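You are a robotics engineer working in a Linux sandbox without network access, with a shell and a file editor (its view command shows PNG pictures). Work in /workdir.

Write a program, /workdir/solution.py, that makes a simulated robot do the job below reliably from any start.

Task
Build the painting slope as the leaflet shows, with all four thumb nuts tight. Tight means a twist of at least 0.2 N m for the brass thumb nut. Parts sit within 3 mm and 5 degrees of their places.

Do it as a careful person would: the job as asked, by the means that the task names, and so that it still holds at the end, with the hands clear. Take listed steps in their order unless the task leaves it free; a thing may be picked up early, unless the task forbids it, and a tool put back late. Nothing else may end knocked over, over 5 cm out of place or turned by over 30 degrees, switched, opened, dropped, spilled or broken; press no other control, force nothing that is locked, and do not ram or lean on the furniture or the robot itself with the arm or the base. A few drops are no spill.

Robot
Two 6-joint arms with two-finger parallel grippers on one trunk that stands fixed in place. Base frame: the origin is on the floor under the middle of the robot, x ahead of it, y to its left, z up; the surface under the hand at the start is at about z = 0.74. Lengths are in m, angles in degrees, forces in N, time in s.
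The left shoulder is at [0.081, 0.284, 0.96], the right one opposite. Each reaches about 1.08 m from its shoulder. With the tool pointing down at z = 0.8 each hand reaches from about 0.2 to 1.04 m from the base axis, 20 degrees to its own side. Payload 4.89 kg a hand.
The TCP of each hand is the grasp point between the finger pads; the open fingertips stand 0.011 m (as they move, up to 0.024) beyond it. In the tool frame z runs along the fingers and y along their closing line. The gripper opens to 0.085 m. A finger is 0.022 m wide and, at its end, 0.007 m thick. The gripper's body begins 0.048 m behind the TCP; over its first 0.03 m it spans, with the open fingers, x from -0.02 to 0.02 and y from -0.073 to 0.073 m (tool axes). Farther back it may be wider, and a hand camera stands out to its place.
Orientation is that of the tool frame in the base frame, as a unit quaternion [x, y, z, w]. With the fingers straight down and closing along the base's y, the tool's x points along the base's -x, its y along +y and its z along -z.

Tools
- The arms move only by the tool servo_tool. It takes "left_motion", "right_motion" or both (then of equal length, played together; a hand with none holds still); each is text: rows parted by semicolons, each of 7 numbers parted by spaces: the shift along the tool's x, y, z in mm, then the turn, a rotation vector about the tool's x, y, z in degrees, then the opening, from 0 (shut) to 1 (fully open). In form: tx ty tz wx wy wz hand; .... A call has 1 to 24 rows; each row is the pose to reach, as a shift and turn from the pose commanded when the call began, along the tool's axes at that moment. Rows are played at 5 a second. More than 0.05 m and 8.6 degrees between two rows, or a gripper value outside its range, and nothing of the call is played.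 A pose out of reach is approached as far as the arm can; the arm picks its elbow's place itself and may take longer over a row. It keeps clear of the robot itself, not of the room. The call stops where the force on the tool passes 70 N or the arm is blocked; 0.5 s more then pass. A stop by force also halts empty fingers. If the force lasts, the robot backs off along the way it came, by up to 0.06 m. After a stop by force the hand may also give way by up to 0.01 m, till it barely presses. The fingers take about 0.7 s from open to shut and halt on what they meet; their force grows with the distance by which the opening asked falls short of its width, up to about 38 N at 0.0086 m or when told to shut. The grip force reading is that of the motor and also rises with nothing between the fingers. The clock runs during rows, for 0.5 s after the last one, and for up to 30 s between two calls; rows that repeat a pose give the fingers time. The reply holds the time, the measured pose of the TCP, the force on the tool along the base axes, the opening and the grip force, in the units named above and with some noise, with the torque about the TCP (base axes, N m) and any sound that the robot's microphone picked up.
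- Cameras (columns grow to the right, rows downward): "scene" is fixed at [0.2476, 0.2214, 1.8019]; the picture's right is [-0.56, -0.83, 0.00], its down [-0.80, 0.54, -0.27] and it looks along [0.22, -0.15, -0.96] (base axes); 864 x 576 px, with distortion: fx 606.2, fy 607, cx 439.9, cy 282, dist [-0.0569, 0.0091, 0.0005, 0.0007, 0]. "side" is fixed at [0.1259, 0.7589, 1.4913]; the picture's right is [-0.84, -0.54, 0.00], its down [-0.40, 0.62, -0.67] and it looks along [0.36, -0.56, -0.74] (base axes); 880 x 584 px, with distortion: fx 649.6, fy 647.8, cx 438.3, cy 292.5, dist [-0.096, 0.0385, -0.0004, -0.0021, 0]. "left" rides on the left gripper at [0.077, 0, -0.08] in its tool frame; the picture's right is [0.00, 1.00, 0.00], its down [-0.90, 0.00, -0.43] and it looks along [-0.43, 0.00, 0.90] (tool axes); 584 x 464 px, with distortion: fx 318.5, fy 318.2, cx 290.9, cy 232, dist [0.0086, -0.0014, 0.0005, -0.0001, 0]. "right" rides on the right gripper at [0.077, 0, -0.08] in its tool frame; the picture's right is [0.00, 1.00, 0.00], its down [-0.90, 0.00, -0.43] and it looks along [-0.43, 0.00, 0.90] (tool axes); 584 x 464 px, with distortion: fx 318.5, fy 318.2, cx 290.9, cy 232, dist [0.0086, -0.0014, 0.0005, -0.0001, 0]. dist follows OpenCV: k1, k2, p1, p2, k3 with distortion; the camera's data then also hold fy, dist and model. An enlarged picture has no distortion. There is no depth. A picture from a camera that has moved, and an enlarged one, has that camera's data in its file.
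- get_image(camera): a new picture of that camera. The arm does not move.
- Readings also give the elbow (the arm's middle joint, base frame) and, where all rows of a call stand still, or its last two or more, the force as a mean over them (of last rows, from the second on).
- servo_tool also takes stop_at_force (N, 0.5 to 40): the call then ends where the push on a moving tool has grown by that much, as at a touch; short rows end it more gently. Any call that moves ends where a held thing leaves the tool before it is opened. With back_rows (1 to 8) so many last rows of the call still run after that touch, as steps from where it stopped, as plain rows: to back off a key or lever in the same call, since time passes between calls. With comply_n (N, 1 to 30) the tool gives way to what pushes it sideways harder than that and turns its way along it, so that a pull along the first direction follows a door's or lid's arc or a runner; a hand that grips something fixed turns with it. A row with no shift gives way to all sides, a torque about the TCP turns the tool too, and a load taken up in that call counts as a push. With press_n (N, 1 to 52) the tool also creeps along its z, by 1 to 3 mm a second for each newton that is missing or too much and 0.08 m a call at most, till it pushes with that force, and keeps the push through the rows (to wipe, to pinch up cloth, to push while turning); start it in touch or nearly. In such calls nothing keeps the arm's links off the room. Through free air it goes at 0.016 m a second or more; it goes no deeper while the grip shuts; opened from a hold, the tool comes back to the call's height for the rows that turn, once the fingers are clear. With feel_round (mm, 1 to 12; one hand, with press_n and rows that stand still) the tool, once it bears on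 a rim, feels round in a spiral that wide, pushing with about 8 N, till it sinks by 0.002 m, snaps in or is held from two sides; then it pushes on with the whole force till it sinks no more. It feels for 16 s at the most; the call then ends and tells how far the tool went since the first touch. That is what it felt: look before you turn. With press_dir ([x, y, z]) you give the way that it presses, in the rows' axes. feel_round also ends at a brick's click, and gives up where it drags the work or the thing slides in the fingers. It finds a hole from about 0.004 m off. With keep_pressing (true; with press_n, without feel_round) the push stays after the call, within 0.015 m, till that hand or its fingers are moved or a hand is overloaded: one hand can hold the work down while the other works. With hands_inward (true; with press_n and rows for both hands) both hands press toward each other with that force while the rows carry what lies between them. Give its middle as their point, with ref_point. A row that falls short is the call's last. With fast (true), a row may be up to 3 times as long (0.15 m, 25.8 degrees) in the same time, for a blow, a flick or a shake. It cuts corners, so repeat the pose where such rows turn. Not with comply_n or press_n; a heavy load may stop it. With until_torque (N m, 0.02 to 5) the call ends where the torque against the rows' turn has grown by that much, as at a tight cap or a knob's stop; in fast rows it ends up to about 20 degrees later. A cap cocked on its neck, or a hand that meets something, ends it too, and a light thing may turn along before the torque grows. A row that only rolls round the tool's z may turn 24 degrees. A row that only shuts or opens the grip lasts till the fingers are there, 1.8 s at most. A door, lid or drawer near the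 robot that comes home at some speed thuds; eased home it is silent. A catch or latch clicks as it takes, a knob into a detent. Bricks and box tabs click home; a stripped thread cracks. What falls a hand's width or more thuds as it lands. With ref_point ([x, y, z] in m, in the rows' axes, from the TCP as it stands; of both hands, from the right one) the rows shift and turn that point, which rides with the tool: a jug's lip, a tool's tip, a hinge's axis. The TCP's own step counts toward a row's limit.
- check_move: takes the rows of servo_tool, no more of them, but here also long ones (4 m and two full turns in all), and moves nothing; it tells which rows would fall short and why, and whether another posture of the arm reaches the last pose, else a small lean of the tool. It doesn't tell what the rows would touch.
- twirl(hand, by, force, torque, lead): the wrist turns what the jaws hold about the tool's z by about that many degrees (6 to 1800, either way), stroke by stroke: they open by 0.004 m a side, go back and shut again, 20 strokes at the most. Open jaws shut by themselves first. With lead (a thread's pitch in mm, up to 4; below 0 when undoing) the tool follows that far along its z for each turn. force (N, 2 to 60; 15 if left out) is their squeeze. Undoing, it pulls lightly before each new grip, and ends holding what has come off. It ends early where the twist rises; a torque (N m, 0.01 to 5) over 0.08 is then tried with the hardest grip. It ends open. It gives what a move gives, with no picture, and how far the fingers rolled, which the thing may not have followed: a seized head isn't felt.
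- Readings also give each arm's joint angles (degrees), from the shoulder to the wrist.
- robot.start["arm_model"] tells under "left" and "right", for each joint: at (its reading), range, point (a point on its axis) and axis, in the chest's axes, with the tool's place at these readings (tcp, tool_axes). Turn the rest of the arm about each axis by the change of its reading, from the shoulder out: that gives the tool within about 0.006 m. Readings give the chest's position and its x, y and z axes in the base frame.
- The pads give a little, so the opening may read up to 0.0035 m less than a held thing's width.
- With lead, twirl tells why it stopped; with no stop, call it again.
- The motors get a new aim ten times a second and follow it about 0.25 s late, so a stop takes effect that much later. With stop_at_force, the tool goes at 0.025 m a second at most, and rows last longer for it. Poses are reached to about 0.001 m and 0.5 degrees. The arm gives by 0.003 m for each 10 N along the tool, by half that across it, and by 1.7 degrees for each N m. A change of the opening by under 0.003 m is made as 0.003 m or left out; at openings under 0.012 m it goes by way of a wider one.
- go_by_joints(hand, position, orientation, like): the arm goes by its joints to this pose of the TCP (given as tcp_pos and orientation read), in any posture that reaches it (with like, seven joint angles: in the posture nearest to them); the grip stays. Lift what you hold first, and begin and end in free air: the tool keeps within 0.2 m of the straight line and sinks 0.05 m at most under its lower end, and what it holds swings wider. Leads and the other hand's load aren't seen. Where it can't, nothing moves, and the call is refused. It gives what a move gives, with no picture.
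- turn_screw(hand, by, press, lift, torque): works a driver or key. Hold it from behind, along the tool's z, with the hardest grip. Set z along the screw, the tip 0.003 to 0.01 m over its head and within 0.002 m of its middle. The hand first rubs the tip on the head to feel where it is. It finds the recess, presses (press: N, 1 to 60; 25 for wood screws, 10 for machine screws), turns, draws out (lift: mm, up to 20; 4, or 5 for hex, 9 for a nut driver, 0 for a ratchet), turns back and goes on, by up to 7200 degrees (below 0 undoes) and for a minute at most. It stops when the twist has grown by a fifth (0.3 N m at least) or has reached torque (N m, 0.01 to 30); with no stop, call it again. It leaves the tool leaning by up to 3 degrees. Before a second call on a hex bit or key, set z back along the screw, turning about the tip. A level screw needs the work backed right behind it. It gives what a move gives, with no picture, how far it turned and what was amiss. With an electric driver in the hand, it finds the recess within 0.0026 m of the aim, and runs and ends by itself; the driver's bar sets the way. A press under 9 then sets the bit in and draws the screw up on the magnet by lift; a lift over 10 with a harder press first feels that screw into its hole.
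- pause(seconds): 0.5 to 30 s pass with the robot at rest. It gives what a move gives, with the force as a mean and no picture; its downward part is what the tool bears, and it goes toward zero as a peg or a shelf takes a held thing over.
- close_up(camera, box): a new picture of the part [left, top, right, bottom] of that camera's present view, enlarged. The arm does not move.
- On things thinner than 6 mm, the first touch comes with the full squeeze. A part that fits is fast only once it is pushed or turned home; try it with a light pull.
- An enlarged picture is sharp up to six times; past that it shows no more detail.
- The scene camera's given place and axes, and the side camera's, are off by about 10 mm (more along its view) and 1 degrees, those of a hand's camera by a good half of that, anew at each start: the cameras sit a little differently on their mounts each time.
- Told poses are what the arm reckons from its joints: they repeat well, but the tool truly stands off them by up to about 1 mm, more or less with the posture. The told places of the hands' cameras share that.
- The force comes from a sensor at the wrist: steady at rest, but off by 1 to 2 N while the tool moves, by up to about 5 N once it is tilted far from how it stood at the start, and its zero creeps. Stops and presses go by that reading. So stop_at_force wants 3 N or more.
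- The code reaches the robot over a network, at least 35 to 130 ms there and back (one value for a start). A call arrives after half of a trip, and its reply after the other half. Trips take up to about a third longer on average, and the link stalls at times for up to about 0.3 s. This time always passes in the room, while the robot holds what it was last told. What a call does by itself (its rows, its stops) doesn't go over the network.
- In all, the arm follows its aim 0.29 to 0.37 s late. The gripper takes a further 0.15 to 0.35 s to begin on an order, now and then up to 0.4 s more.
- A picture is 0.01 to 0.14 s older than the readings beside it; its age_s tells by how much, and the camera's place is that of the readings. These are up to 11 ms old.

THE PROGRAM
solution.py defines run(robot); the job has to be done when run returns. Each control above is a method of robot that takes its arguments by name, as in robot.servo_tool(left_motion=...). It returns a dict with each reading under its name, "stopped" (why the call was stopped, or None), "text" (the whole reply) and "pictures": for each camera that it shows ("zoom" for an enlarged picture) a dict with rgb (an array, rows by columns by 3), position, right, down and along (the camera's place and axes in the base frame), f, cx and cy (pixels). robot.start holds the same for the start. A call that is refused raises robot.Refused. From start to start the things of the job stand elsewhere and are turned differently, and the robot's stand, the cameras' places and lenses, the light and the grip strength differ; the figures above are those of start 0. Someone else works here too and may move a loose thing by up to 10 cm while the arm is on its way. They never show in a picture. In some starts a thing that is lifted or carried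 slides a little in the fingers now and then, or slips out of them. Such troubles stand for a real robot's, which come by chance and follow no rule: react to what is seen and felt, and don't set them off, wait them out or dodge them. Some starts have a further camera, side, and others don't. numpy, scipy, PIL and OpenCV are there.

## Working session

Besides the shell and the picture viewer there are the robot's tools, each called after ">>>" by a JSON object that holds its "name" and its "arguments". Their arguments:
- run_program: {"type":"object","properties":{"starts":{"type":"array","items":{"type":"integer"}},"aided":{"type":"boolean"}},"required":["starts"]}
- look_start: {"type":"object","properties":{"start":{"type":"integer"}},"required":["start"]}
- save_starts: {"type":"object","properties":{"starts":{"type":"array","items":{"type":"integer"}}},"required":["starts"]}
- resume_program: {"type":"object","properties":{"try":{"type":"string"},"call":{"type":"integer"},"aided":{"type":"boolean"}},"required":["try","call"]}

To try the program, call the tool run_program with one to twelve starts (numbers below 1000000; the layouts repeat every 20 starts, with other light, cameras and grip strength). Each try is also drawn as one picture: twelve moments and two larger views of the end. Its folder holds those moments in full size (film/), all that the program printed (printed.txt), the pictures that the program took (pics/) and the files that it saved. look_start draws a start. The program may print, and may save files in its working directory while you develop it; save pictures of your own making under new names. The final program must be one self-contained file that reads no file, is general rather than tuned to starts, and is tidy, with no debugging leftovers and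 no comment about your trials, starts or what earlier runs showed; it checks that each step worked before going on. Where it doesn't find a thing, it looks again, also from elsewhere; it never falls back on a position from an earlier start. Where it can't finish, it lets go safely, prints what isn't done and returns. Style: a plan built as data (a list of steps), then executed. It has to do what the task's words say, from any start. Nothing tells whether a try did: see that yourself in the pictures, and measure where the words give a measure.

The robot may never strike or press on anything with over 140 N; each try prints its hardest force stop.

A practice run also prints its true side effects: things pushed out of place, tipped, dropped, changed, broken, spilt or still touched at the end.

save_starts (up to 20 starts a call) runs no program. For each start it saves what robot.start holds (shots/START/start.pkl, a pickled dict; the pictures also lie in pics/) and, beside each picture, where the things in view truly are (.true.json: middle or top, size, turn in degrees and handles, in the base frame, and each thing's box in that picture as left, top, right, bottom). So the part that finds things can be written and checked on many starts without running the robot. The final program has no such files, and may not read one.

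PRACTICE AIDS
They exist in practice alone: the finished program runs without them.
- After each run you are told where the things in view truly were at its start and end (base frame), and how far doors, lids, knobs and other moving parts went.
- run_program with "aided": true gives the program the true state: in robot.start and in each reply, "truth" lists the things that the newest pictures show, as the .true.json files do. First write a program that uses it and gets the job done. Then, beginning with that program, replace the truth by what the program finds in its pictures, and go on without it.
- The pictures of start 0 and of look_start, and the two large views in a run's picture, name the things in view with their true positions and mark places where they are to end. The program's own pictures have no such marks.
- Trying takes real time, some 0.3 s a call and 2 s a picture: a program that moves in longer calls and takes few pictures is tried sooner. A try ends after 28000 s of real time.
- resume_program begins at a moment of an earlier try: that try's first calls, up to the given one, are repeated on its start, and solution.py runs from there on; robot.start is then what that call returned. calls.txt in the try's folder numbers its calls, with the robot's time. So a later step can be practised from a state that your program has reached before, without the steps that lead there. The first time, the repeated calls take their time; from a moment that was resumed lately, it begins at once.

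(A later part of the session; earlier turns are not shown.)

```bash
            setbacks = 0
        except (Setback, builder.robot.Refused) as setback:
            print(f"{steps[0].name}: {setback}")
            setbacks, lost = setbacks + 1, True
            if setbacks > MOST_SETBACKS:
                break
    return steps


def run(robot):
    builder = Builder(robot)
    undone = build(builder)
    for hand in builder.hands:
        builder.park(hand)
    print("Not done: " + ", ".join(step.name for step in undone) if undone else "The painting slope is built.")
def checkpoint(*a): pass  # build: drop
E
rm src/e_build.py
python - <<'E'
p='/workdir/src/b_vision.py'; s=open(p).read()
s=s.replace('''    pose: np.ndarray

    @property
    def middle''','''    pose: np.ndarray
    doubted: int = 0         # how often a close look has shown it to be of no use

    @property
    def middle''',1)
open(p,'w').write(s)
E
cat > dev/main.py <<'E'
# dev driver: checkpoints between steps, resume
import sys,os,pickle,json,traceback,io,time,shutil
os.environ['OMP_NUM_THREADS']=os.environ['OPENBLAS_NUM_THREADS']='1'
sys.path[:0]=['/workdir/dev','/workdir/src']
import f_build as B
from rec import Rec
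import cv2; cv2.setNumThreads(1)
SH={k:getattr(B,k) for k in('BASE','CHEEK','TIE','SLAT','RAIL','LEDGE','NUT','MAT','LEAFLET')}
SH.update({s.name+'#':s for s in B.PLAN}); ID={id(v):k for k,v in SH.items()}
class Pk(pickle.Pickler):
    def persistent_id(s,o):
        if isinstance(o,Rec): return 'robot'
        return ID.get(id(o))
def loadck(f,robot=None):
    class U(pickle.Unpickler):
        def persistent_load(s,p): return robot if p=='robot' else SH[p]
    return U(open(f,'rb')).load()
class Stop(BaseException): pass
def main(robot,resume=None,last=99,hook=None):
    real=sys.stdout; sys.stdout=open('out.txt','w',buffering=1)
    robot=Rec(robot); t0=time.time()
    if resume:
        b,lost,n0=loadck('/workdir/runs/'+resume,robot); robot.n=n0
    else: b=B.Builder(robot)
    def checkpoint(b,step,lost):
        k=B.PLAN.index(step)
        Pk(open('ck%d.pkl'%robot.n,'wb')).dump((b,lost,robot.n))
        print('==',k,step.name,'call',robot.n,'lost' if lost else '','real %.0f cpu %.0f'%(time.time()-t0,time.process_time())); robot.name=step.name
        if k>last: raise Stop
        if hook: hook(b,step,lost)
    B.checkpoint=checkpoint
    try:
        undone=B.build(b); print('UNDONE',[s.name for s in undone])
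        for h in b.hands: b.park(h)
    except Stop: pass
    except Exception: traceback.print_exc(file=sys.stdout)
    sys.stdout.flush(); sys.stdout=real
    print(' | '.join(l.strip() for l in open('out.txt') if (': ' in l and 'in place' not in l and not l.startswith(('twirl','down'))) or 'UNDONE' in l)[-600:])
E
cat > solution.py <<'E'
import sys; sys.path[:0]=['/workdir/dev']
from main import main
def run(robot): main(robot)
E
python -c "
import sys; sys.path[:0]=['dev']
import time; t=time.time()
from main import *
print(time.time()-t, [(s.name,len(B.holds(s))) for s in B.GRIPS], time.time()-t)"; grep -h twirl runs/*/calls.log | cut -c1-700 | tail -4
```

```text
0.615276575088501 [('cheek', 366), ('tie bar', 610), ('nut', 3336), ('slat', 616), ('thin rail', 616), ('thick ledge', 616)] 0.7096912860870361
271 517s(41.5) twirl ['right'] {'hand': 'right', 'by': 1800, 'force': 15, 'torque': 0.35, 'lead': 1} p[579.1, 9.5, 838.5] F[0.2, -0.1, 0.4] T[0.03, 0.02, -0.01] g39.6 STOP the twist at the wrist rose to the torque asked for fingers rolled: 278.0 | strokes: 4
284 402s(61.4) twirl ['right'] {'hand': 'right', 'by': 1800, 'force': 15, 'torque': 0.35, 'lead': 1} p[533.2, 14.9, 842.3] F[0.2, 0.3, 1.2] T[-0.04, 0.02, 0.0] g39.3 stops so far: 1, the hardest at 70 N | fingers rolled: 1020.0 | strokes: 7
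285 466s(64.0) twirl ['right'] {'hand': 'right', 'by': 1800, 'force': 15, 'torque': 0.35, 'lead': 1} p[533.4, 15.2, 841.9] F[0.7, 1.0, 0.2] T[-0.14, 0.1, -0.02] g38.5 stops so far: 1, the hardest at 70 N | fingers rolled: 900.0 | strokes: 6
286 506s(39.5) twirl ['right'] {'hand': 'right', 'by': 1800, 'force': 15, 'torque': 0.35, 'lead': 1} p[533.3, 15.8, 844.7] F[-0.2, 1.0, 0.1] T[-0.16, -0.01, -0.02] g0.0 STOP the grip shut on nothing stops so far: 1, the hardest at 70 N | fingers rolled: 225.0 | strokes: 3
```

```bash
cd /workdir; ls; ls src dev runs; wc -l src/*.py dev/*.py; cat src/a_geometry.py
```

```text
dev
pics
runs
shots
solution.py
src
start0
dev:
__pycache__
col.py
data.py
draw.py
dump.py
fit0.py
m1.py
m2.py
m3.py
m4.py
m5.py
m6.py
main.py
mat.py
mont.py
rec.py
t2.py
t3.py
t4.py
t5.py
t_find.py
t_insp.py
x0.py

runs:
002_start0
003_start0
004_start0
005_start0
006_start0
007_start4
008_start4
009_start14
009_start2
009_start8
010_start20
010_start21
010_start23
010_start25
010_start27
010_start30
010_start33
010_start35
010_start36
010_start38

src:
__pycache__
a_geometry.py
b_vision.py
c_hand.py
d_find.py
e_plan.py
f_build.py
   326 src/a_geometry.py
   209 src/b_vision.py
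   132 src/c_hand.py
   281 src/d_find.py
   179 src/e_plan.py
   512 src/f_build.py
    24 dev/col.py
    18 dev/data.py
    50 dev/draw.py
     9 dev/dump.py
    42 dev/fit0.py
    29 dev/m1.py
    24 dev/m2.py
    42 dev/m3.py
    13 dev/m4.py
    20 dev/m5.py
    21 dev/m6.py
    38 dev/main.py
    15 dev/mat.py
    13 dev/mont.py
    37 dev/rec.py
    10 dev/t2.py
    30 dev/t3.py
    12 dev/t4.py
    14 dev/t5.py
    24 dev/t_find.py
    21 dev/t_insp.py
    50 dev/x0.py
  2195 total
"""Builds the painting slope: cheeks, tie bar, slats, rails and thumb nuts, in the leaflet's order.

Lengths are in mm and angles in degrees; a pose is a 4 x 4 matrix in the robot's base frame.
Parts are found in overview pictures, measured by fitting their edges in hand camera pictures,
set in under force stops, and checked in their places before the next step begins.
"""
import functools
import itertools
from dataclasses import dataclass, field

import cv2
import numpy as np
from scipy.spatial import ConvexHull, cKDTree
from scipy.spatial.transform import Rotation

inv, norm = np.linalg.inv, np.linalg.norm
X, Y, Z = np.eye(3)


# ---------------------------------------------------------------- poses

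def pose(rotation=None, position=(0, 0, 0)):
    matrix = np.eye(4)
    matrix[:3, 3] = position
    if rotation is not None:
        matrix[:3, :3] = rotation
    return matrix


def shift(x=0.0, y=0.0, z=0.0):
    return pose(None, (x, y, z))


def spin(axis, degrees):
    return pose(Rotation.from_rotvec(np.asarray(axis) * degrees, degrees=True).as_matrix())


def from_twist(twist):
    """The pose that is a shift (three numbers) and a rotation vector (three more) away."""
    return pose(Rotation.from_rotvec(twist[3:], degrees=True).as_matrix(), twist[:3])


def to_twist(matrix):
    return np.r_[matrix[:3, 3], Rotation.from_matrix(matrix[:3, :3]).as_rotvec(degrees=True)]


def apart(a, b):
    """Distance and angle between two poses."""
    twist = to_twist(inv(a) @ b)
    return norm(twist[:3]), norm(twist[3:])


def apply(matrix, points):
    return np.asarray(points, float) @ matrix[:3, :3].T + matrix[:3, 3]


def unit(vectors):
    return vectors / np.maximum(norm(vectors, axis=-1, keepdims=True), 1e-9)


def heading(vector):
    return np.degrees(np.arctan2(vector[1], vector[0]))


def angle(a, b):
    return np.degrees(np.arccos(np.clip(unit(a) @ unit(b), -1, 1)))


def frame(x_axis, z_axis, position=(0, 0, 0)):
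    """The pose with this z axis and its x axis as near to x_axis as that allows."""
    z_axis = unit(np.asarray(z_axis, float))
    y_axis = unit(np.cross(z_axis, x_axis))
    return pose(np.c_[np.cross(y_axis, z_axis), y_axis, z_axis], position)


def circle(centre, axis, radius, count):
    across = frame(X if abs(axis[0]) < 0.9 else Y, axis)[:3, :2].T
    turns = np.linspace(0, 2 * np.pi, count, endpoint=False)
    return centre + radius * np.c_[np.cos(turns), np.sin(turns)] @ across


def corners(xs, ys, zs):
    return np.array(list(itertools.product(xs, ys, zs)), float)


# ---------------------------------------------------------------- shapes

class Shape:
    """A rigid thing: edges and round posts to look for, and the convex solids that it fills."""

    def __init__(self, name=""):
        self.name = name
        self.points = self.tangents = self.corners = np.zeros((0, 3))
        self.marks = np.zeros(0, bool)
        self.posts, self.solids = [], []

    def trace(self, points, tangents, mark=False):
        self.points = np.r_[self.points, points]
        self.tangents = np.r_[self.tangents, np.broadcast_to(tangents, points.shape)]
        self.marks = np.r_[self.marks, np.full(len(points), mark)]

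    def edge(self, a, b, mark=False):
        a, b = np.array(a, float), np.array(b, float)
        length = norm(b - a)
        if length > 4:
            places = np.linspace(1.8, length - 1.8, int(3 + length / 6))
            self.trace(a + np.outer(places, unit(b - a)), unit(b - a), mark)

    def outline(self, points, mark=False):
        for a, b in zip(points, np.roll(points, -1, axis=0)):
            self.edge(a, b, mark)

    def ring(self, centre, axis, radius, mark=False):
        points = circle(np.array(centre, float), axis, radius, int(10 + 2.5 * radius))
        self.trace(points, unit(np.cross(axis, points - centre)), mark)

    def solid(self, points):
        points = np.array(points, float)
        self.corners = np.r_[self.corners, points]
        self.solids.append(np.unique(ConvexHull(points).equations.round(5), axis=0))

    def plate(self, profile, thickness, pieces=None):
        """A profile in x and z, drawn out along y; pieces are its convex parts."""
        faces = [[(x, side * thickness / 2, z) for x, z in profile] for side in (-1, 1)]
        for face in faces:
            self.outline(face)
        for a, b in zip(*faces):
            self.edge(a, b)
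        for piece in pieces or [profile]:
            self.solid([(x, side * thickness / 2, z) for x, z in piece for side in (-1, 1)])

    def post(self, foot, axis, length, radius):
        foot = np.array(foot, float)
        self.posts.append((foot, axis, length, radius))
        self.solid(np.r_[circle(foot, axis, radius, 10),
                         circle(foot + axis * length, axis, radius, 10)])

    def add(self, other, place):
        """Takes in another shape that stands at this place."""
        turned = place[:3, :3].T
        self.points = np.r_[self.points, apply(place, other.points)]
        self.tangents = np.r_[self.tangents, other.tangents @ turned]
        self.marks = np.r_[self.marks, other.marks]
        self.corners = np.r_[self.corners, apply(place, other.corners)]
        self.posts += [(apply(place, foot), axis @ turned, *size) for foot, axis, *size in other.posts]
        self.solids += [planes @ inv(place) for planes in other.solids]

    @property
    def surface(self):
        return np.r_[self.points, self.corners]

    @property
    def middle(self):
        return (self.corners.min(axis=0) + self.corners.max(axis=0)) / 2

    def edges_from(self, eye):
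        """Points, tangents and marks of all edges, with the posts' outlines as seen from eye."""
        points, tangents = [self.points], [self.tangents]
        for foot, axis, length, radius in self.posts:
            toward = eye - foot - axis * ((eye - foot) @ axis)
            lean = radius / max(norm(toward), radius)
            places = np.linspace(1, length - 1.5, int(3 + length / 4))
            if lean < 0.4:
                for side in (-1, 1):
                    out = lean * unit(toward) + side * np.sqrt(1 - lean ** 2) * np.cross(axis, unit(toward))
                    points.append(foot + radius * out + np.outer(places, axis))
                    tangents.append(np.tile(axis, (len(places), 1)))
        points, tangents = np.concatenate(points), np.concatenate(tangents)
        return points, tangents, np.r_[self.marks, np.zeros(len(points) - len(self.marks), bool)]

    def hides(self, eye, points, grow=-0.15):
        """Which of the points the solids hide from eye."""
        hidden = np.zeros(len(points), bool)
        for planes in self.solids:
            outside = planes[:, :3] @ eye + planes[:, 3] - grow
            rate = (points - eye) @ planes[:, :3].T
            crossing = -outside / np.where(abs(rate) < 1e-9, 1e-9, rate)
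            enters = np.where(rate < 0, crossing, 0).max(axis=1)
            leaves = np.where(rate >= 0, crossing, 1).min(axis=1)
            hidden |= enters < np.minimum(leaves, 1)
        return hidden

    def clearance(self, points):
        """How far each point is outside the solids, at least; below zero inside."""
        return np.min([(points @ planes[:, :3].T + planes[:, 3]).max(axis=1)
                       for planes in self.solids], axis=0)


def rectangle(left, right, low, high):
    return [(left, low), (right, low), (right, high), (left, high)]


SLOPE = 15.0
SPAN = 90.0                      # from the middle of a bar to each cheek
BAR_END = 115.0
TENON_X, TENON_LENGTH = 55.0, 11.0
LOW_SEAT, SLOPE_END, CHEEK_END = 16.0, 68.0, 96.0
NOTCH_X, NOTCH_FLOOR = 13.15, 21.8
PEG_XS, PEG_LENGTH = 26.27 * np.arange(-2, 3), 7.7
STUD_X = 82.0
PEG_AXIS = spin(Y, -SLOPE)[:3, 2]


def cheek_height(x):
    return LOW_SEAT + (np.clip(x, -SLOPE_END, SLOPE_END) + SLOPE_END) * np.tan(np.radians(SLOPE))


STUD_TOPS = {-STUD_X: LOW_SEAT + 36.5, STUD_X: cheek_height(STUD_X) + 24.5}


def base_shape():
    """Origin in the middle of the top face, x up the slope."""
    shape = Shape("base")
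    shape.plate(rectangle(-105, 105, -18, 0), 240)
    for x, y, z in corners((-TENON_X, TENON_X), (-SPAN, SPAN), (0,)):
        shape.outline([(x + a, y + b, z) for a, b in rectangle(-15.3, 15.3, -5.3, 5.3)], mark=True)
    return shape


def cheek_shape():
    """Origin in the middle of the underside, x toward the high end."""
    shape = Shape("cheek")
    left, right = NOTCH_X - 5.3, NOTCH_X + 5.3
    top = {x: (x, cheek_height(x)) for x in (-CHEEK_END, -SLOPE_END, left, right, SLOPE_END, CHEEK_END)}
    shape.plate([(-CHEEK_END, 0), (CHEEK_END, 0), top[CHEEK_END], top[SLOPE_END], top[right],
                 (right, NOTCH_FLOOR), (left, NOTCH_FLOOR), top[left], top[-SLOPE_END], top[-CHEEK_END]], 14,
                [rectangle(-CHEEK_END, CHEEK_END, 0, LOW_SEAT), rectangle(left - 1, right + 1, 0, NOTCH_FLOOR),
                 [(-SLOPE_END, 0), (left, 0), top[left], top[-SLOPE_END]],
                 [(right, 0), (CHEEK_END, 0), top[CHEEK_END], top[SLOPE_END], top[right]]])
    for x in (-TENON_X, TENON_X):
        shape.plate(rectangle(x - 15, x + 15, -TENON_LENGTH, 0), 10)
    for x in PEG_XS:
        foot = np.array([x, 0, cheek_height(x)])
        shape.post(foot, PEG_AXIS, PEG_LENGTH, 2.92)
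        shape.ring(foot, PEG_AXIS, 2.92)
        shape.ring(foot + PEG_AXIS * (PEG_LENGTH - 0.8), PEG_AXIS, 2.92, mark=True)
    for x, stud_top in STUD_TOPS.items():
        shape.post((x, 0, cheek_height(x)), Z, stud_top - cheek_height(x), 2.92)
        shape.ring((x, 0, stud_top - 0.8), Z, 2.92)
    return shape


def tie_shape():
    """Origin in the middle, x along it, the notches open toward -z."""
    shape = Shape("tie bar")
    inner, outer = SPAN - 7.3, SPAN + 7.3
    half = [(inner, -12), (inner, 0), (outer, 0), (outer, -12), (BAR_END, -12), (BAR_END, 12)]
    shape.plate(half + [(-x, z) for x, z in half[::-1]], 10,
                [rectangle(-BAR_END, BAR_END, 0, 12), rectangle(-inner, inner, -12, 12),
                 rectangle(outer, BAR_END, -12, 12), rectangle(-BAR_END, -outer, -12, 12)])
    return shape


def bar_shape(name, width, thickness, hole):
    """Origin in the middle, x along it, the holes along z."""
    shape = Shape(name)
    shape.plate(rectangle(-BAR_END, BAR_END, -thickness / 2, thickness / 2), width)
    for centre in corners((-SPAN, SPAN), (0,), (-thickness / 2, thickness / 2)):
        shape.ring(centre, Z, hole / 2, mark=True)
    return shape


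def nut_shape():
    """Origin in the middle of the knurled wheel, the boss toward -z."""
    shape = Shape("nut")
    shape.post((0, 0, -5), Z, 10, 12.8)
    shape.post((0, 0, -9), Z, 4, 8)
    for z, radius in ((5, 12.2), (-4.6, 12.7), (-9, 8)):
        shape.ring((0, 0, z), Z, radius)
    for z, radius in ((5, 2.75), (-9, 3.3)):
        shape.ring((0, 0, z), Z, radius, mark=True)
    return shape


def plate_shape(name, profile, length):
    shape = Shape(name)
    shape.plate(profile, length)
    return shape


BASE, CHEEK, TIE, NUT = base_shape(), cheek_shape(), tie_shape(), nut_shape()
SLAT = bar_shape("slat", 20, 9, 6.8)
RAIL = bar_shape("thin rail", 24, 12, 7.0)
LEDGE = bar_shape("thick ledge", 24, 24, 7.0)
MAT = plate_shape("mat", rectangle(-175, 175, -9, 0), 760)
LEAFLET = plate_shape("leaflet", [(0, 0), (193, 0), (96.5, 265)], 420)


def symmetries(shape):
    """The turns after which a part is the same as before."""
    if shape is NUT:
        return [spin(Z, turn) for turn in range(0, 360, 15)]
    return [np.eye(4), spin(Z, 180), spin(X, 180), spin(Y, 180)][:{CHEEK: 1, TIE: 2}.get(shape, 4)]


def fingertip(gap):
    """How far the fingertips stand beyond the TCP: they swing on parallel links."""
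    return np.sqrt(57.5 ** 2 - (gap / 2 - 5.7) ** 2) - 33.0


def finger_shape(gap):
    """The fingers and their links in the tool frame, when they are this far apart."""
    shape = Shape("fingers")
    face, tip = gap / 2, fingertip(gap)
    for side in (-1, 1):
        flip = np.array([1, side, 1])
        shape.solid(corners((-11, 11), (face, face + 7), (tip - 37.5, tip)) * flip)
        shape.solid(np.r_[corners((-7.5, 7.5), (face + 6, face + 13), (tip - 6,)),
                          corners((-7.5, 7.5), (face + 6, face + 16), (tip - 10, tip - 38))] * flip)
        shape.solid(corners((-14, 14), (face + 1.5, face + 31), (tip - 57, tip - 39)) * flip)
        shape.solid(np.r_[corners((-19.5, 19.5), (face + 1.5, face + 13), (tip - 39, tip - 50)),
                          corners((-19.5, 19.5), (5, 20), (-80,))] * flip)
        shape.solid(np.r_[corners((-14, 14), (face + 20, face + 31), (tip - 46,)),
                          corners((-14, 14), (30, face + 38), (-80,))] * flip)
    return shape


@functools.cache
def hand_shape(gap):
    """The fingers with the gripper's body, its camera and the wrist."""
    shape = finger_shape(gap)
    shape.solid(np.r_[corners((-20, 20), (-45, 45), (-48,)), corners((-38, 38), (-45, 45), (-80, -150))])
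    shape.solid(corners((55, 100), (-22, 22), (-72, -130)))
    shape.solid(corners((-70, -35), (-25, 25), (-80, -130)))
    shape.post((0, 0, -150), -Z, 150, 55)
    return shape
```

```bash
cd /workdir; cat src/b_vision.py src/c_hand.py
```

```text
from a_geometry import *  # build: drop


# ---------------------------------------------------------------- pictures and edge fitting

@dataclass(eq=False)
class Thing:
    shape: Shape
    pose: np.ndarray
    doubted: int = 0         # how often a close look has shown it to be of no use

    @property
    def middle(self):
        return apply(self.pose, self.shape.middle)

    @property
    def surface(self):
        return apply(self.pose, self.shape.surface)

    def clearance(self, points):
        return self.shape.clearance(apply(inv(self.pose), points))


class Camera:
    """A camera, with the correction from the pose that it is told to have to its true one."""

    def __init__(self, name):
        self.name, self.mount = name, np.eye(4)


class View:
    """One picture. gripper is the hand that carried the camera, if any."""

    def __init__(self, camera, picture, gripper=None):
        self.camera, self.gripper = camera, gripper
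        self.rgb = picture["rgb"]
        self.smooth = cv2.GaussianBlur(self.rgb.astype(np.float32), (0, 0), 0.7)
        self.size = np.array(self.rgb.shape[1::-1])
        self.focal = np.array([picture["f"], picture.get("fy", picture["f"])])
        self.centre = np.array([picture["cx"], picture["cy"]]) - 0.5
        self.lens = np.array(picture.get("dist", np.zeros(5)), float)
        axes = Rotation.from_matrix(np.c_[picture["right"], picture["down"], picture["along"]])
        self.told = pose(axes.as_matrix(), np.array(picture["position"]) * 1000)

    @property
    def pose(self):
        return self.told @ self.camera.mount

    def project(self, points):
        local = apply(inv(self.pose), points)
        x, y = np.clip(local[:, :2] / np.maximum(local[:, 2:], 1e-3), -1.5, 1.5).T
        k1, k2, p1, p2, k3 = self.lens
        r = x * x + y * y
        swell = 1 + r * (k1 + r * (k2 + r * k3))
        return np.c_[x * swell + 2 * p1 * x * y + p2 * (r + 2 * x * x),
                     y * swell + p1 * (r + 2 * y * y) + 2 * p2 * x * y] * self.focal + self.centre

    def inside(self, pixels, border=3):
        return ((pixels > border) & (pixels < self.size - 1 - border)).all(axis=-1)

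    def colours(self, pixels):
        pixels = pixels.astype(np.float32)
        return cv2.remap(self.smooth, pixels[..., 0], pixels[..., 1], cv2.INTER_LINEAR,
                         borderMode=cv2.BORDER_REPLICATE)

    def sees(self, points, blockers):
        """Which points are in the picture with neither the fingers nor a blocker before them."""
        seen = self.inside(self.project(points))
        eye = self.pose[:3, 3]
        hiders = [(thing, -0.15) for thing in blockers] + ([(self.gripper, 1.2)] if self.gripper else [])
        for thing, grow in hiders:
            if seen.any():
                back = inv(thing.pose)
                seen[seen] = ~thing.shape.hides(apply(back, eye), apply(back, points[seen]), grow)
        return seen


@dataclass
class Edges:
    """What pictures show across a thing's edges, one row for each point on them."""
    offsets: np.ndarray      # pixels from the expected edge to the best few edges found
    strengths: np.ndarray    # how sharp those are, 0 to 1
    slopes: np.ndarray       # pixels for each unit of twist of the thing, then of the camera's mount
    noise: np.ndarray        # pixels by which a true edge may be off
    scales: np.ndarray       # pixels for each mm
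    marks: np.ndarray        # whether the point is on a hole, slot or peg
    points: np.ndarray
    index: np.ndarray


def merged(points, tangents, pixels, along, scales):
    """Which edge points run so close beside a nearer edge that the picture shows only that one."""
    a, b = cKDTree(pixels).query_pairs(4 + 3.5 * scales.max(), output_type="ndarray").T
    step = pixels[b] - pixels[a]
    close = ((abs(step[:, 0] * along[a, 1] - step[:, 1] * along[a, 0]) < 4)
             & (abs((tangents[a] * tangents[b]).sum(axis=1)) > 0.999)
             & (norm(np.cross(points[b] - points[a], tangents[a]), axis=1) > 7))
    return np.isin(np.arange(len(points)), np.where(scales[a] < scales[b], a, b)[close])


def find_edges(thing, view, blockers, reach):
    """Searches the picture up to reach (mm) to both sides of each visible edge of the thing."""
    eye = view.pose[:3, 3]
    local, tangents, marks = thing.shape.edges_from(apply(inv(thing.pose), eye))
    points = apply(thing.pose, local)
    pixels = view.project(points)
    along = view.project(apply(thing.pose, local + 0.1 * tangents)) - pixels
    scales = view.focal[0] / norm(points - eye, axis=1)
    keep = view.sees(points, [thing, *blockers]) & (norm(along, axis=1) > 0.025 * scales)
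    if not keep.any():
        return None
    along = unit(along)
    keep[keep] = ~merged(local[keep], tangents[keep], pixels[keep], along[keep], scales[keep])
    local, points, pixels, along, scales, marks = (a[keep] for a in (local, points, pixels, along, scales, marks))
    across = np.c_[-along[:, 1], along[:, 0]]
    limits = np.clip(reach * scales, 1.5, 40)
    steps = np.arange(-np.ceil(limits.max()) - 1, np.ceil(limits.max()) + 1.1, 0.5)
    line = pixels[:, None] + across[:, None] * steps[:, None]
    sideways = (along * np.clip(0.6 * scales, 0.5, 2.5)[:, None])[:, None]
    profile = sum(view.colours(line + k * sideways) for k in (-1, -0.5, 0, 0.5, 1)) / 5
    contrast = norm(profile[:, 2:] - profile[:, :-2], axis=2) * view.inside(line[:, 1:-1], 1)
    before, middle, after = contrast[:, :-2], contrast[:, 1:-1], contrast[:, 2:]
    places = steps[2:-2] + 0.25 * (before - after) / np.minimum(before - 2 * middle + after, -1e-6)
    peaks = np.where((middle > before) & (middle >= after) & (abs(places) < limits[:, None]), middle, 0)
    best = np.argsort(-peaks, axis=1)[:, :4]
    peaks, offsets = np.take_along_axis(peaks, best, 1), np.take_along_axis(places, best, 1)
    strengths = np.clip((peaks - 2.5) / 9, 0, 1)
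    gradient = np.stack([((view.project(points + 0.1 * axis) - pixels) * across).sum(axis=1) / 0.1
                         for axis in (X, Y, Z)], axis=1)
    slopes = []
    for holder, sign in ((thing.pose, 1), (view.pose, -1)):
        pull = sign * gradient @ holder[:3, :3]
        slopes += [pull, np.radians(np.cross(apply(inv(holder), points), pull))]
    return Edges(np.where(strengths > 0, offsets, 1e3), strengths, np.hstack(slopes),
                 np.hypot(0.35, 0.12 * scales), scales, marks, local, np.flatnonzero(keep))


def gather_edges(thing, views, blockers, reach):
    found = [edges for edges in (find_edges(thing, view, blockers, reach) for view in views) if edges]
    if found:
        return Edges(*(np.concatenate(column) for column in zip(*(vars(e).values() for e in found))))


def agreement(edges, twists, blur):
    """For each twist and point: how well a found edge agrees, and how far off that edge is."""
    misses = edges.offsets - (twists @ edges.slopes.T)[..., None]
    width = np.hypot(edges.noise, blur * edges.scales)[:, None]
    fits = edges.strengths / (1 + (misses / (2 * width)) ** 2) ** 2
    best = fits.argmax(axis=-1)[..., None]
    return np.take_along_axis(fits, best, -1)[..., 0], np.take_along_axis(misses, best, -1)[..., 0]


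def settle(edges, twist, so_far, spread, blurs):
    """Robust least squares for the twist, which with so_far should stay within spread of zero."""
    for blur in blurs:
        weights, misses = agreement(edges, twist, blur)
        weights = weights / (edges.noise ** 2 + (blur * edges.scales) ** 2) / 8
        information = edges.slopes.T @ (weights[:, None] * edges.slopes) + np.diag(spread ** -2.0)
        twist = twist + np.linalg.solve(information, edges.slopes.T @ (weights * misses)
                                        - (so_far + twist) / spread ** 2)
    return twist, information


@dataclass
class Fit:
    pose: np.ndarray
    score: float = 0.0       # the share of the visible edges that the pictures show
    marks: float = 0.0       # the same for holes, slots and pegs alone; 1 if none is in view
    count: int = 0
    doubt: np.ndarray = field(default_factory=lambda: np.full(6, 99.0))


def fit(shape, guess, views, spread, blockers=(), mount_spread=None):
    """The pose near guess that fits the pictures; spread is the guess's error along its own axes.

    With mount_spread the mount of the views' camera is corrected as well.
    """
    thing, camera = Thing(shape, guess), views[0].camera
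    first_mount = camera.mount
    spread = np.r_[spread, np.full(6, 1e-6) if mount_spread is None else mount_spread].astype(float)
    reach, random = None, np.random.default_rng(0)
    for final in (False, False, False, True):
        if reach is None:
            lever = np.radians(norm(shape.corners, axis=1).max())
            reach = 2.0 * norm(np.r_[spread[:3], spread[6:9]], np.inf) + 1.5 * lever * spread[5] + 0.5
            edges = gather_edges(thing, views, blockers, reach)
            if edges is None:
                return Fit(guess)
            few = Edges(*(column[::1 + len(column) // 250] for column in vars(edges).values()))
            draws = np.r_[np.zeros((1, 12)), random.normal(size=(600, 12)) * spread]
            draws = draws[np.argsort(-agreement(few, draws, reach / 10)[0].sum(axis=1))[:8]]
            blurs = np.repeat(np.geomspace(reach / 8, 0.1, 5), 2)
            draws = np.array([settle(few, draw, np.zeros(12), spread, blurs)[0] for draw in draws])
            merit = agreement(few, draws, 0.1)[0].mean(axis=1) - 0.004 * ((draws / spread) ** 2).sum(axis=1)
            twist = draws[merit.argmax()]
        else:
            edges = gather_edges(thing, views, blockers, 1.5)
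            if edges is None:
                return Fit(guess)
            so_far = np.r_[to_twist(inv(guess) @ thing.pose), to_twist(inv(first_mount) @ camera.mount)]
            twist, information = settle(edges, np.zeros(12), so_far, spread,
                                        (0, 0, 0) if final else (0.3, 0.3, 0.15, 0.15, 0, 0))
        thing.pose = thing.pose @ from_twist(twist[:6])
        if mount_spread is not None:
            camera.mount = camera.mount @ from_twist(twist[6:])
    weights, misses = agreement(edges, twist, 0)
    shown = (weights > 0.03) / (1 + (misses / (2.2 * edges.noise)) ** 4)
    return Fit(thing.pose, shown.mean(), shown[edges.marks].mean() if edges.marks.any() else 1.0,
               len(shown), np.sqrt(np.diag(inv(information)))[:6])
from b_vision import *  # build: drop


# ---------------------------------------------------------------- the hands

DOWN = pose(np.diag([-1.0, 1.0, -1.0]))
CAMERA_IN_TOOL = pose(np.c_[(0, 1, 0), (-0.90238, 0, -0.43094), (-0.43094, 0, 0.90238)], (77, 0, -80))
FULL_GAP = 85.3


class Setback(Exception):
    """A step did not work this time."""


def yaw_of(tool):
    """How far the tool is turned about the vertical from its usual way of pointing down."""
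    _, _, z, w = Rotation.from_matrix((tool @ DOWN)[:3, :3]).as_quat(canonical=True)
    return np.degrees(2 * np.arctan2(z, w))


def tool_at(position, yaw=0.0, lean=0.0):
    """The tool pointing down, turned by yaw, its tip swung toward its camera's side by lean."""
    return pose(None, position) @ spin(Z, yaw) @ spin(Y, lean) @ DOWN


def tool_viewing(point, distance, yaw=0.0, lean=15.0):
    """The tool pose whose camera has the point in the middle of its picture."""
    camera = tool_at((0, 0, 0), yaw, lean) @ CAMERA_IN_TOOL
    return tool_at(point - camera[:3, 2] * distance - camera[:3, 3], yaw, lean)


def between(a, b, step, turn):
    """Poses from a (left out) to b, turning about the vertical the way that the wrist can."""
    yaws = yaw_of(a), yaw_of(b)
    leans = [to_twist(spin(Z, -yaw) @ tool @ DOWN)[3:] for yaw, tool in zip(yaws, (a, b))]
    travel, swing = norm(b[:3, 3] - a[:3, 3]), np.hypot(yaws[1] - yaws[0], norm(leans[1] - leans[0]))
    count = int(max(1, np.ceil(travel / step), np.ceil(swing / turn)))
    return [pose(None, (1 - k) * a[:3, 3] + k * b[:3, 3]) @ spin(Z, (1 - k) * yaws[0] + k * yaws[1])
            @ from_twist(np.r_[0, 0, 0, (1 - k) * leans[0] + k * leans[1]]) @ DOWN
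            for k in np.arange(1, count + 1) / count]


class Hand:
    """One arm with its gripper and camera. aim is the pose last commanded, pose the one read."""

    def __init__(self, robot, side):
        self.robot, self.side = robot, side
        self.sign = 1 if side == "left" else -1
        self.camera = Camera(side)
        self.opening = 1.0
        self.load = None          # the thing in the fingers, with its pose in the tool frame
        self.bias = np.zeros(3)   # from the position that is read to the one that pictures tell
        self.read(robot.start)
        self.lose_aim()
        self.shoulder = np.array([60, 420 * self.sign, 960])

    def reaches(self, tool, spare=0.0):
        """Whether the arm can put the tool there without being stretched, folded or wrung."""
        wrist = apply(tool, (0, 0, -242)) - self.shoulder
        out = norm(wrist[:2])
        if out < 330 + spare:
            return False
        bearing = heading(wrist) + self.sign * np.degrees(np.arcsin(134 / out))
        across = spin(Z, bearing)[:3, 1]
        forearm_end = wrist + self.sign * 134 * across - 100 * unit(np.cross(tool[:3, 2], across))
        return norm(forearm_end) < 808 - spare and abs(yaw_of(tool) - bearing) < 165

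    def read(self, reply):
        reading = {key[len(self.side) + 1:]: value for key, value in reply.items()
                   if key.startswith(self.side + "_")}
        self.pose = pose(Rotation.from_quat(reading["orientation"]).as_matrix(),
                         np.array(reading["tcp_pos"]) * 1000 + self.bias)
        self.gap = reading["finger_gap"] * 1000
        self.force = np.array(reading.get("mean force", reading["ft_force"]), float)
        self.torque = np.array(reading["torque"], float)
        return reply

    def lose_aim(self):
        """After a call that ends where the robot decides, its aim is known only from the reading."""
        self.aim, self.landings, self.landed = self.pose.copy(), 0, False

    def rows(self, poses):
        return "; ".join(" ".join(f"{value:.3f}" for value in (*to_twist(inv(self.aim) @ p), self.opening))
                         for p in poses)

    def play(self, poses, **options):
        """Runs through the poses; returns why the robot stopped, or None."""
        for first in range(0, len(poses), 24):
            part = poses[first:first + 24]
            reply = self.read(self.robot.servo_tool(**{self.side + "_motion": self.rows(part)}, **options))
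            stopped = reply["stopped"] or ("out of reach" if "out of reach" in reply["text"] else None)
            if stopped or "press_n" in options or "comply_n" in options:
                self.lose_aim()
            else:
                self.aim, self.landed = part[-1].copy(), False
            if stopped:
                return stopped

    def go(self, *targets, step=40.0, turn=7.0, **options):
        poses = [self.aim]
        for target in targets:
            poses += between(poses[-1], target, step, turn)
        return self.play(poses[1:] + [poses[-1]] * 2, **options)

    def fly(self, *targets, **options):
        """A move through free air."""
        stopped = self.go(*targets, **options)
        if stopped:
            raise Setback(f"the {self.side} arm was stopped: {stopped}")
        self.landed = True

    def grip(self, gap):
        self.opening = float(np.clip(gap / FULL_GAP, 0, 1))
        self.play([self.aim] * 2)

    def rest(self, seconds=0.5):
        self.read(self.robot.pause(seconds=seconds))

    def look(self, box=None):
        """A picture from the hand's camera, of all that it sees or enlarged to a box of that."""
        if box is None:
            picture = self.robot.get_image(camera=self.side)["pictures"][self.side]
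        else:
            picture = self.robot.close_up(camera=self.side, box=[int(v) for v in box])["pictures"]["zoom"]
        view = View(self.camera, picture)
        told = view.told @ inv(CAMERA_IN_TOOL)
        self.bias, self.pose = self.bias + (told - self.pose)[:3, 3], told
        if self.landed:           # the arm lands a little off each time, but on its aim on average
            self.landings, self.landed = min(self.landings + 1, 3), False
            self.aim = self.aim @ from_twist(to_twist(inv(self.aim) @ told) / self.landings)
        view.gripper = Thing(finger_shape(self.gap), self.pose)
        return view
```

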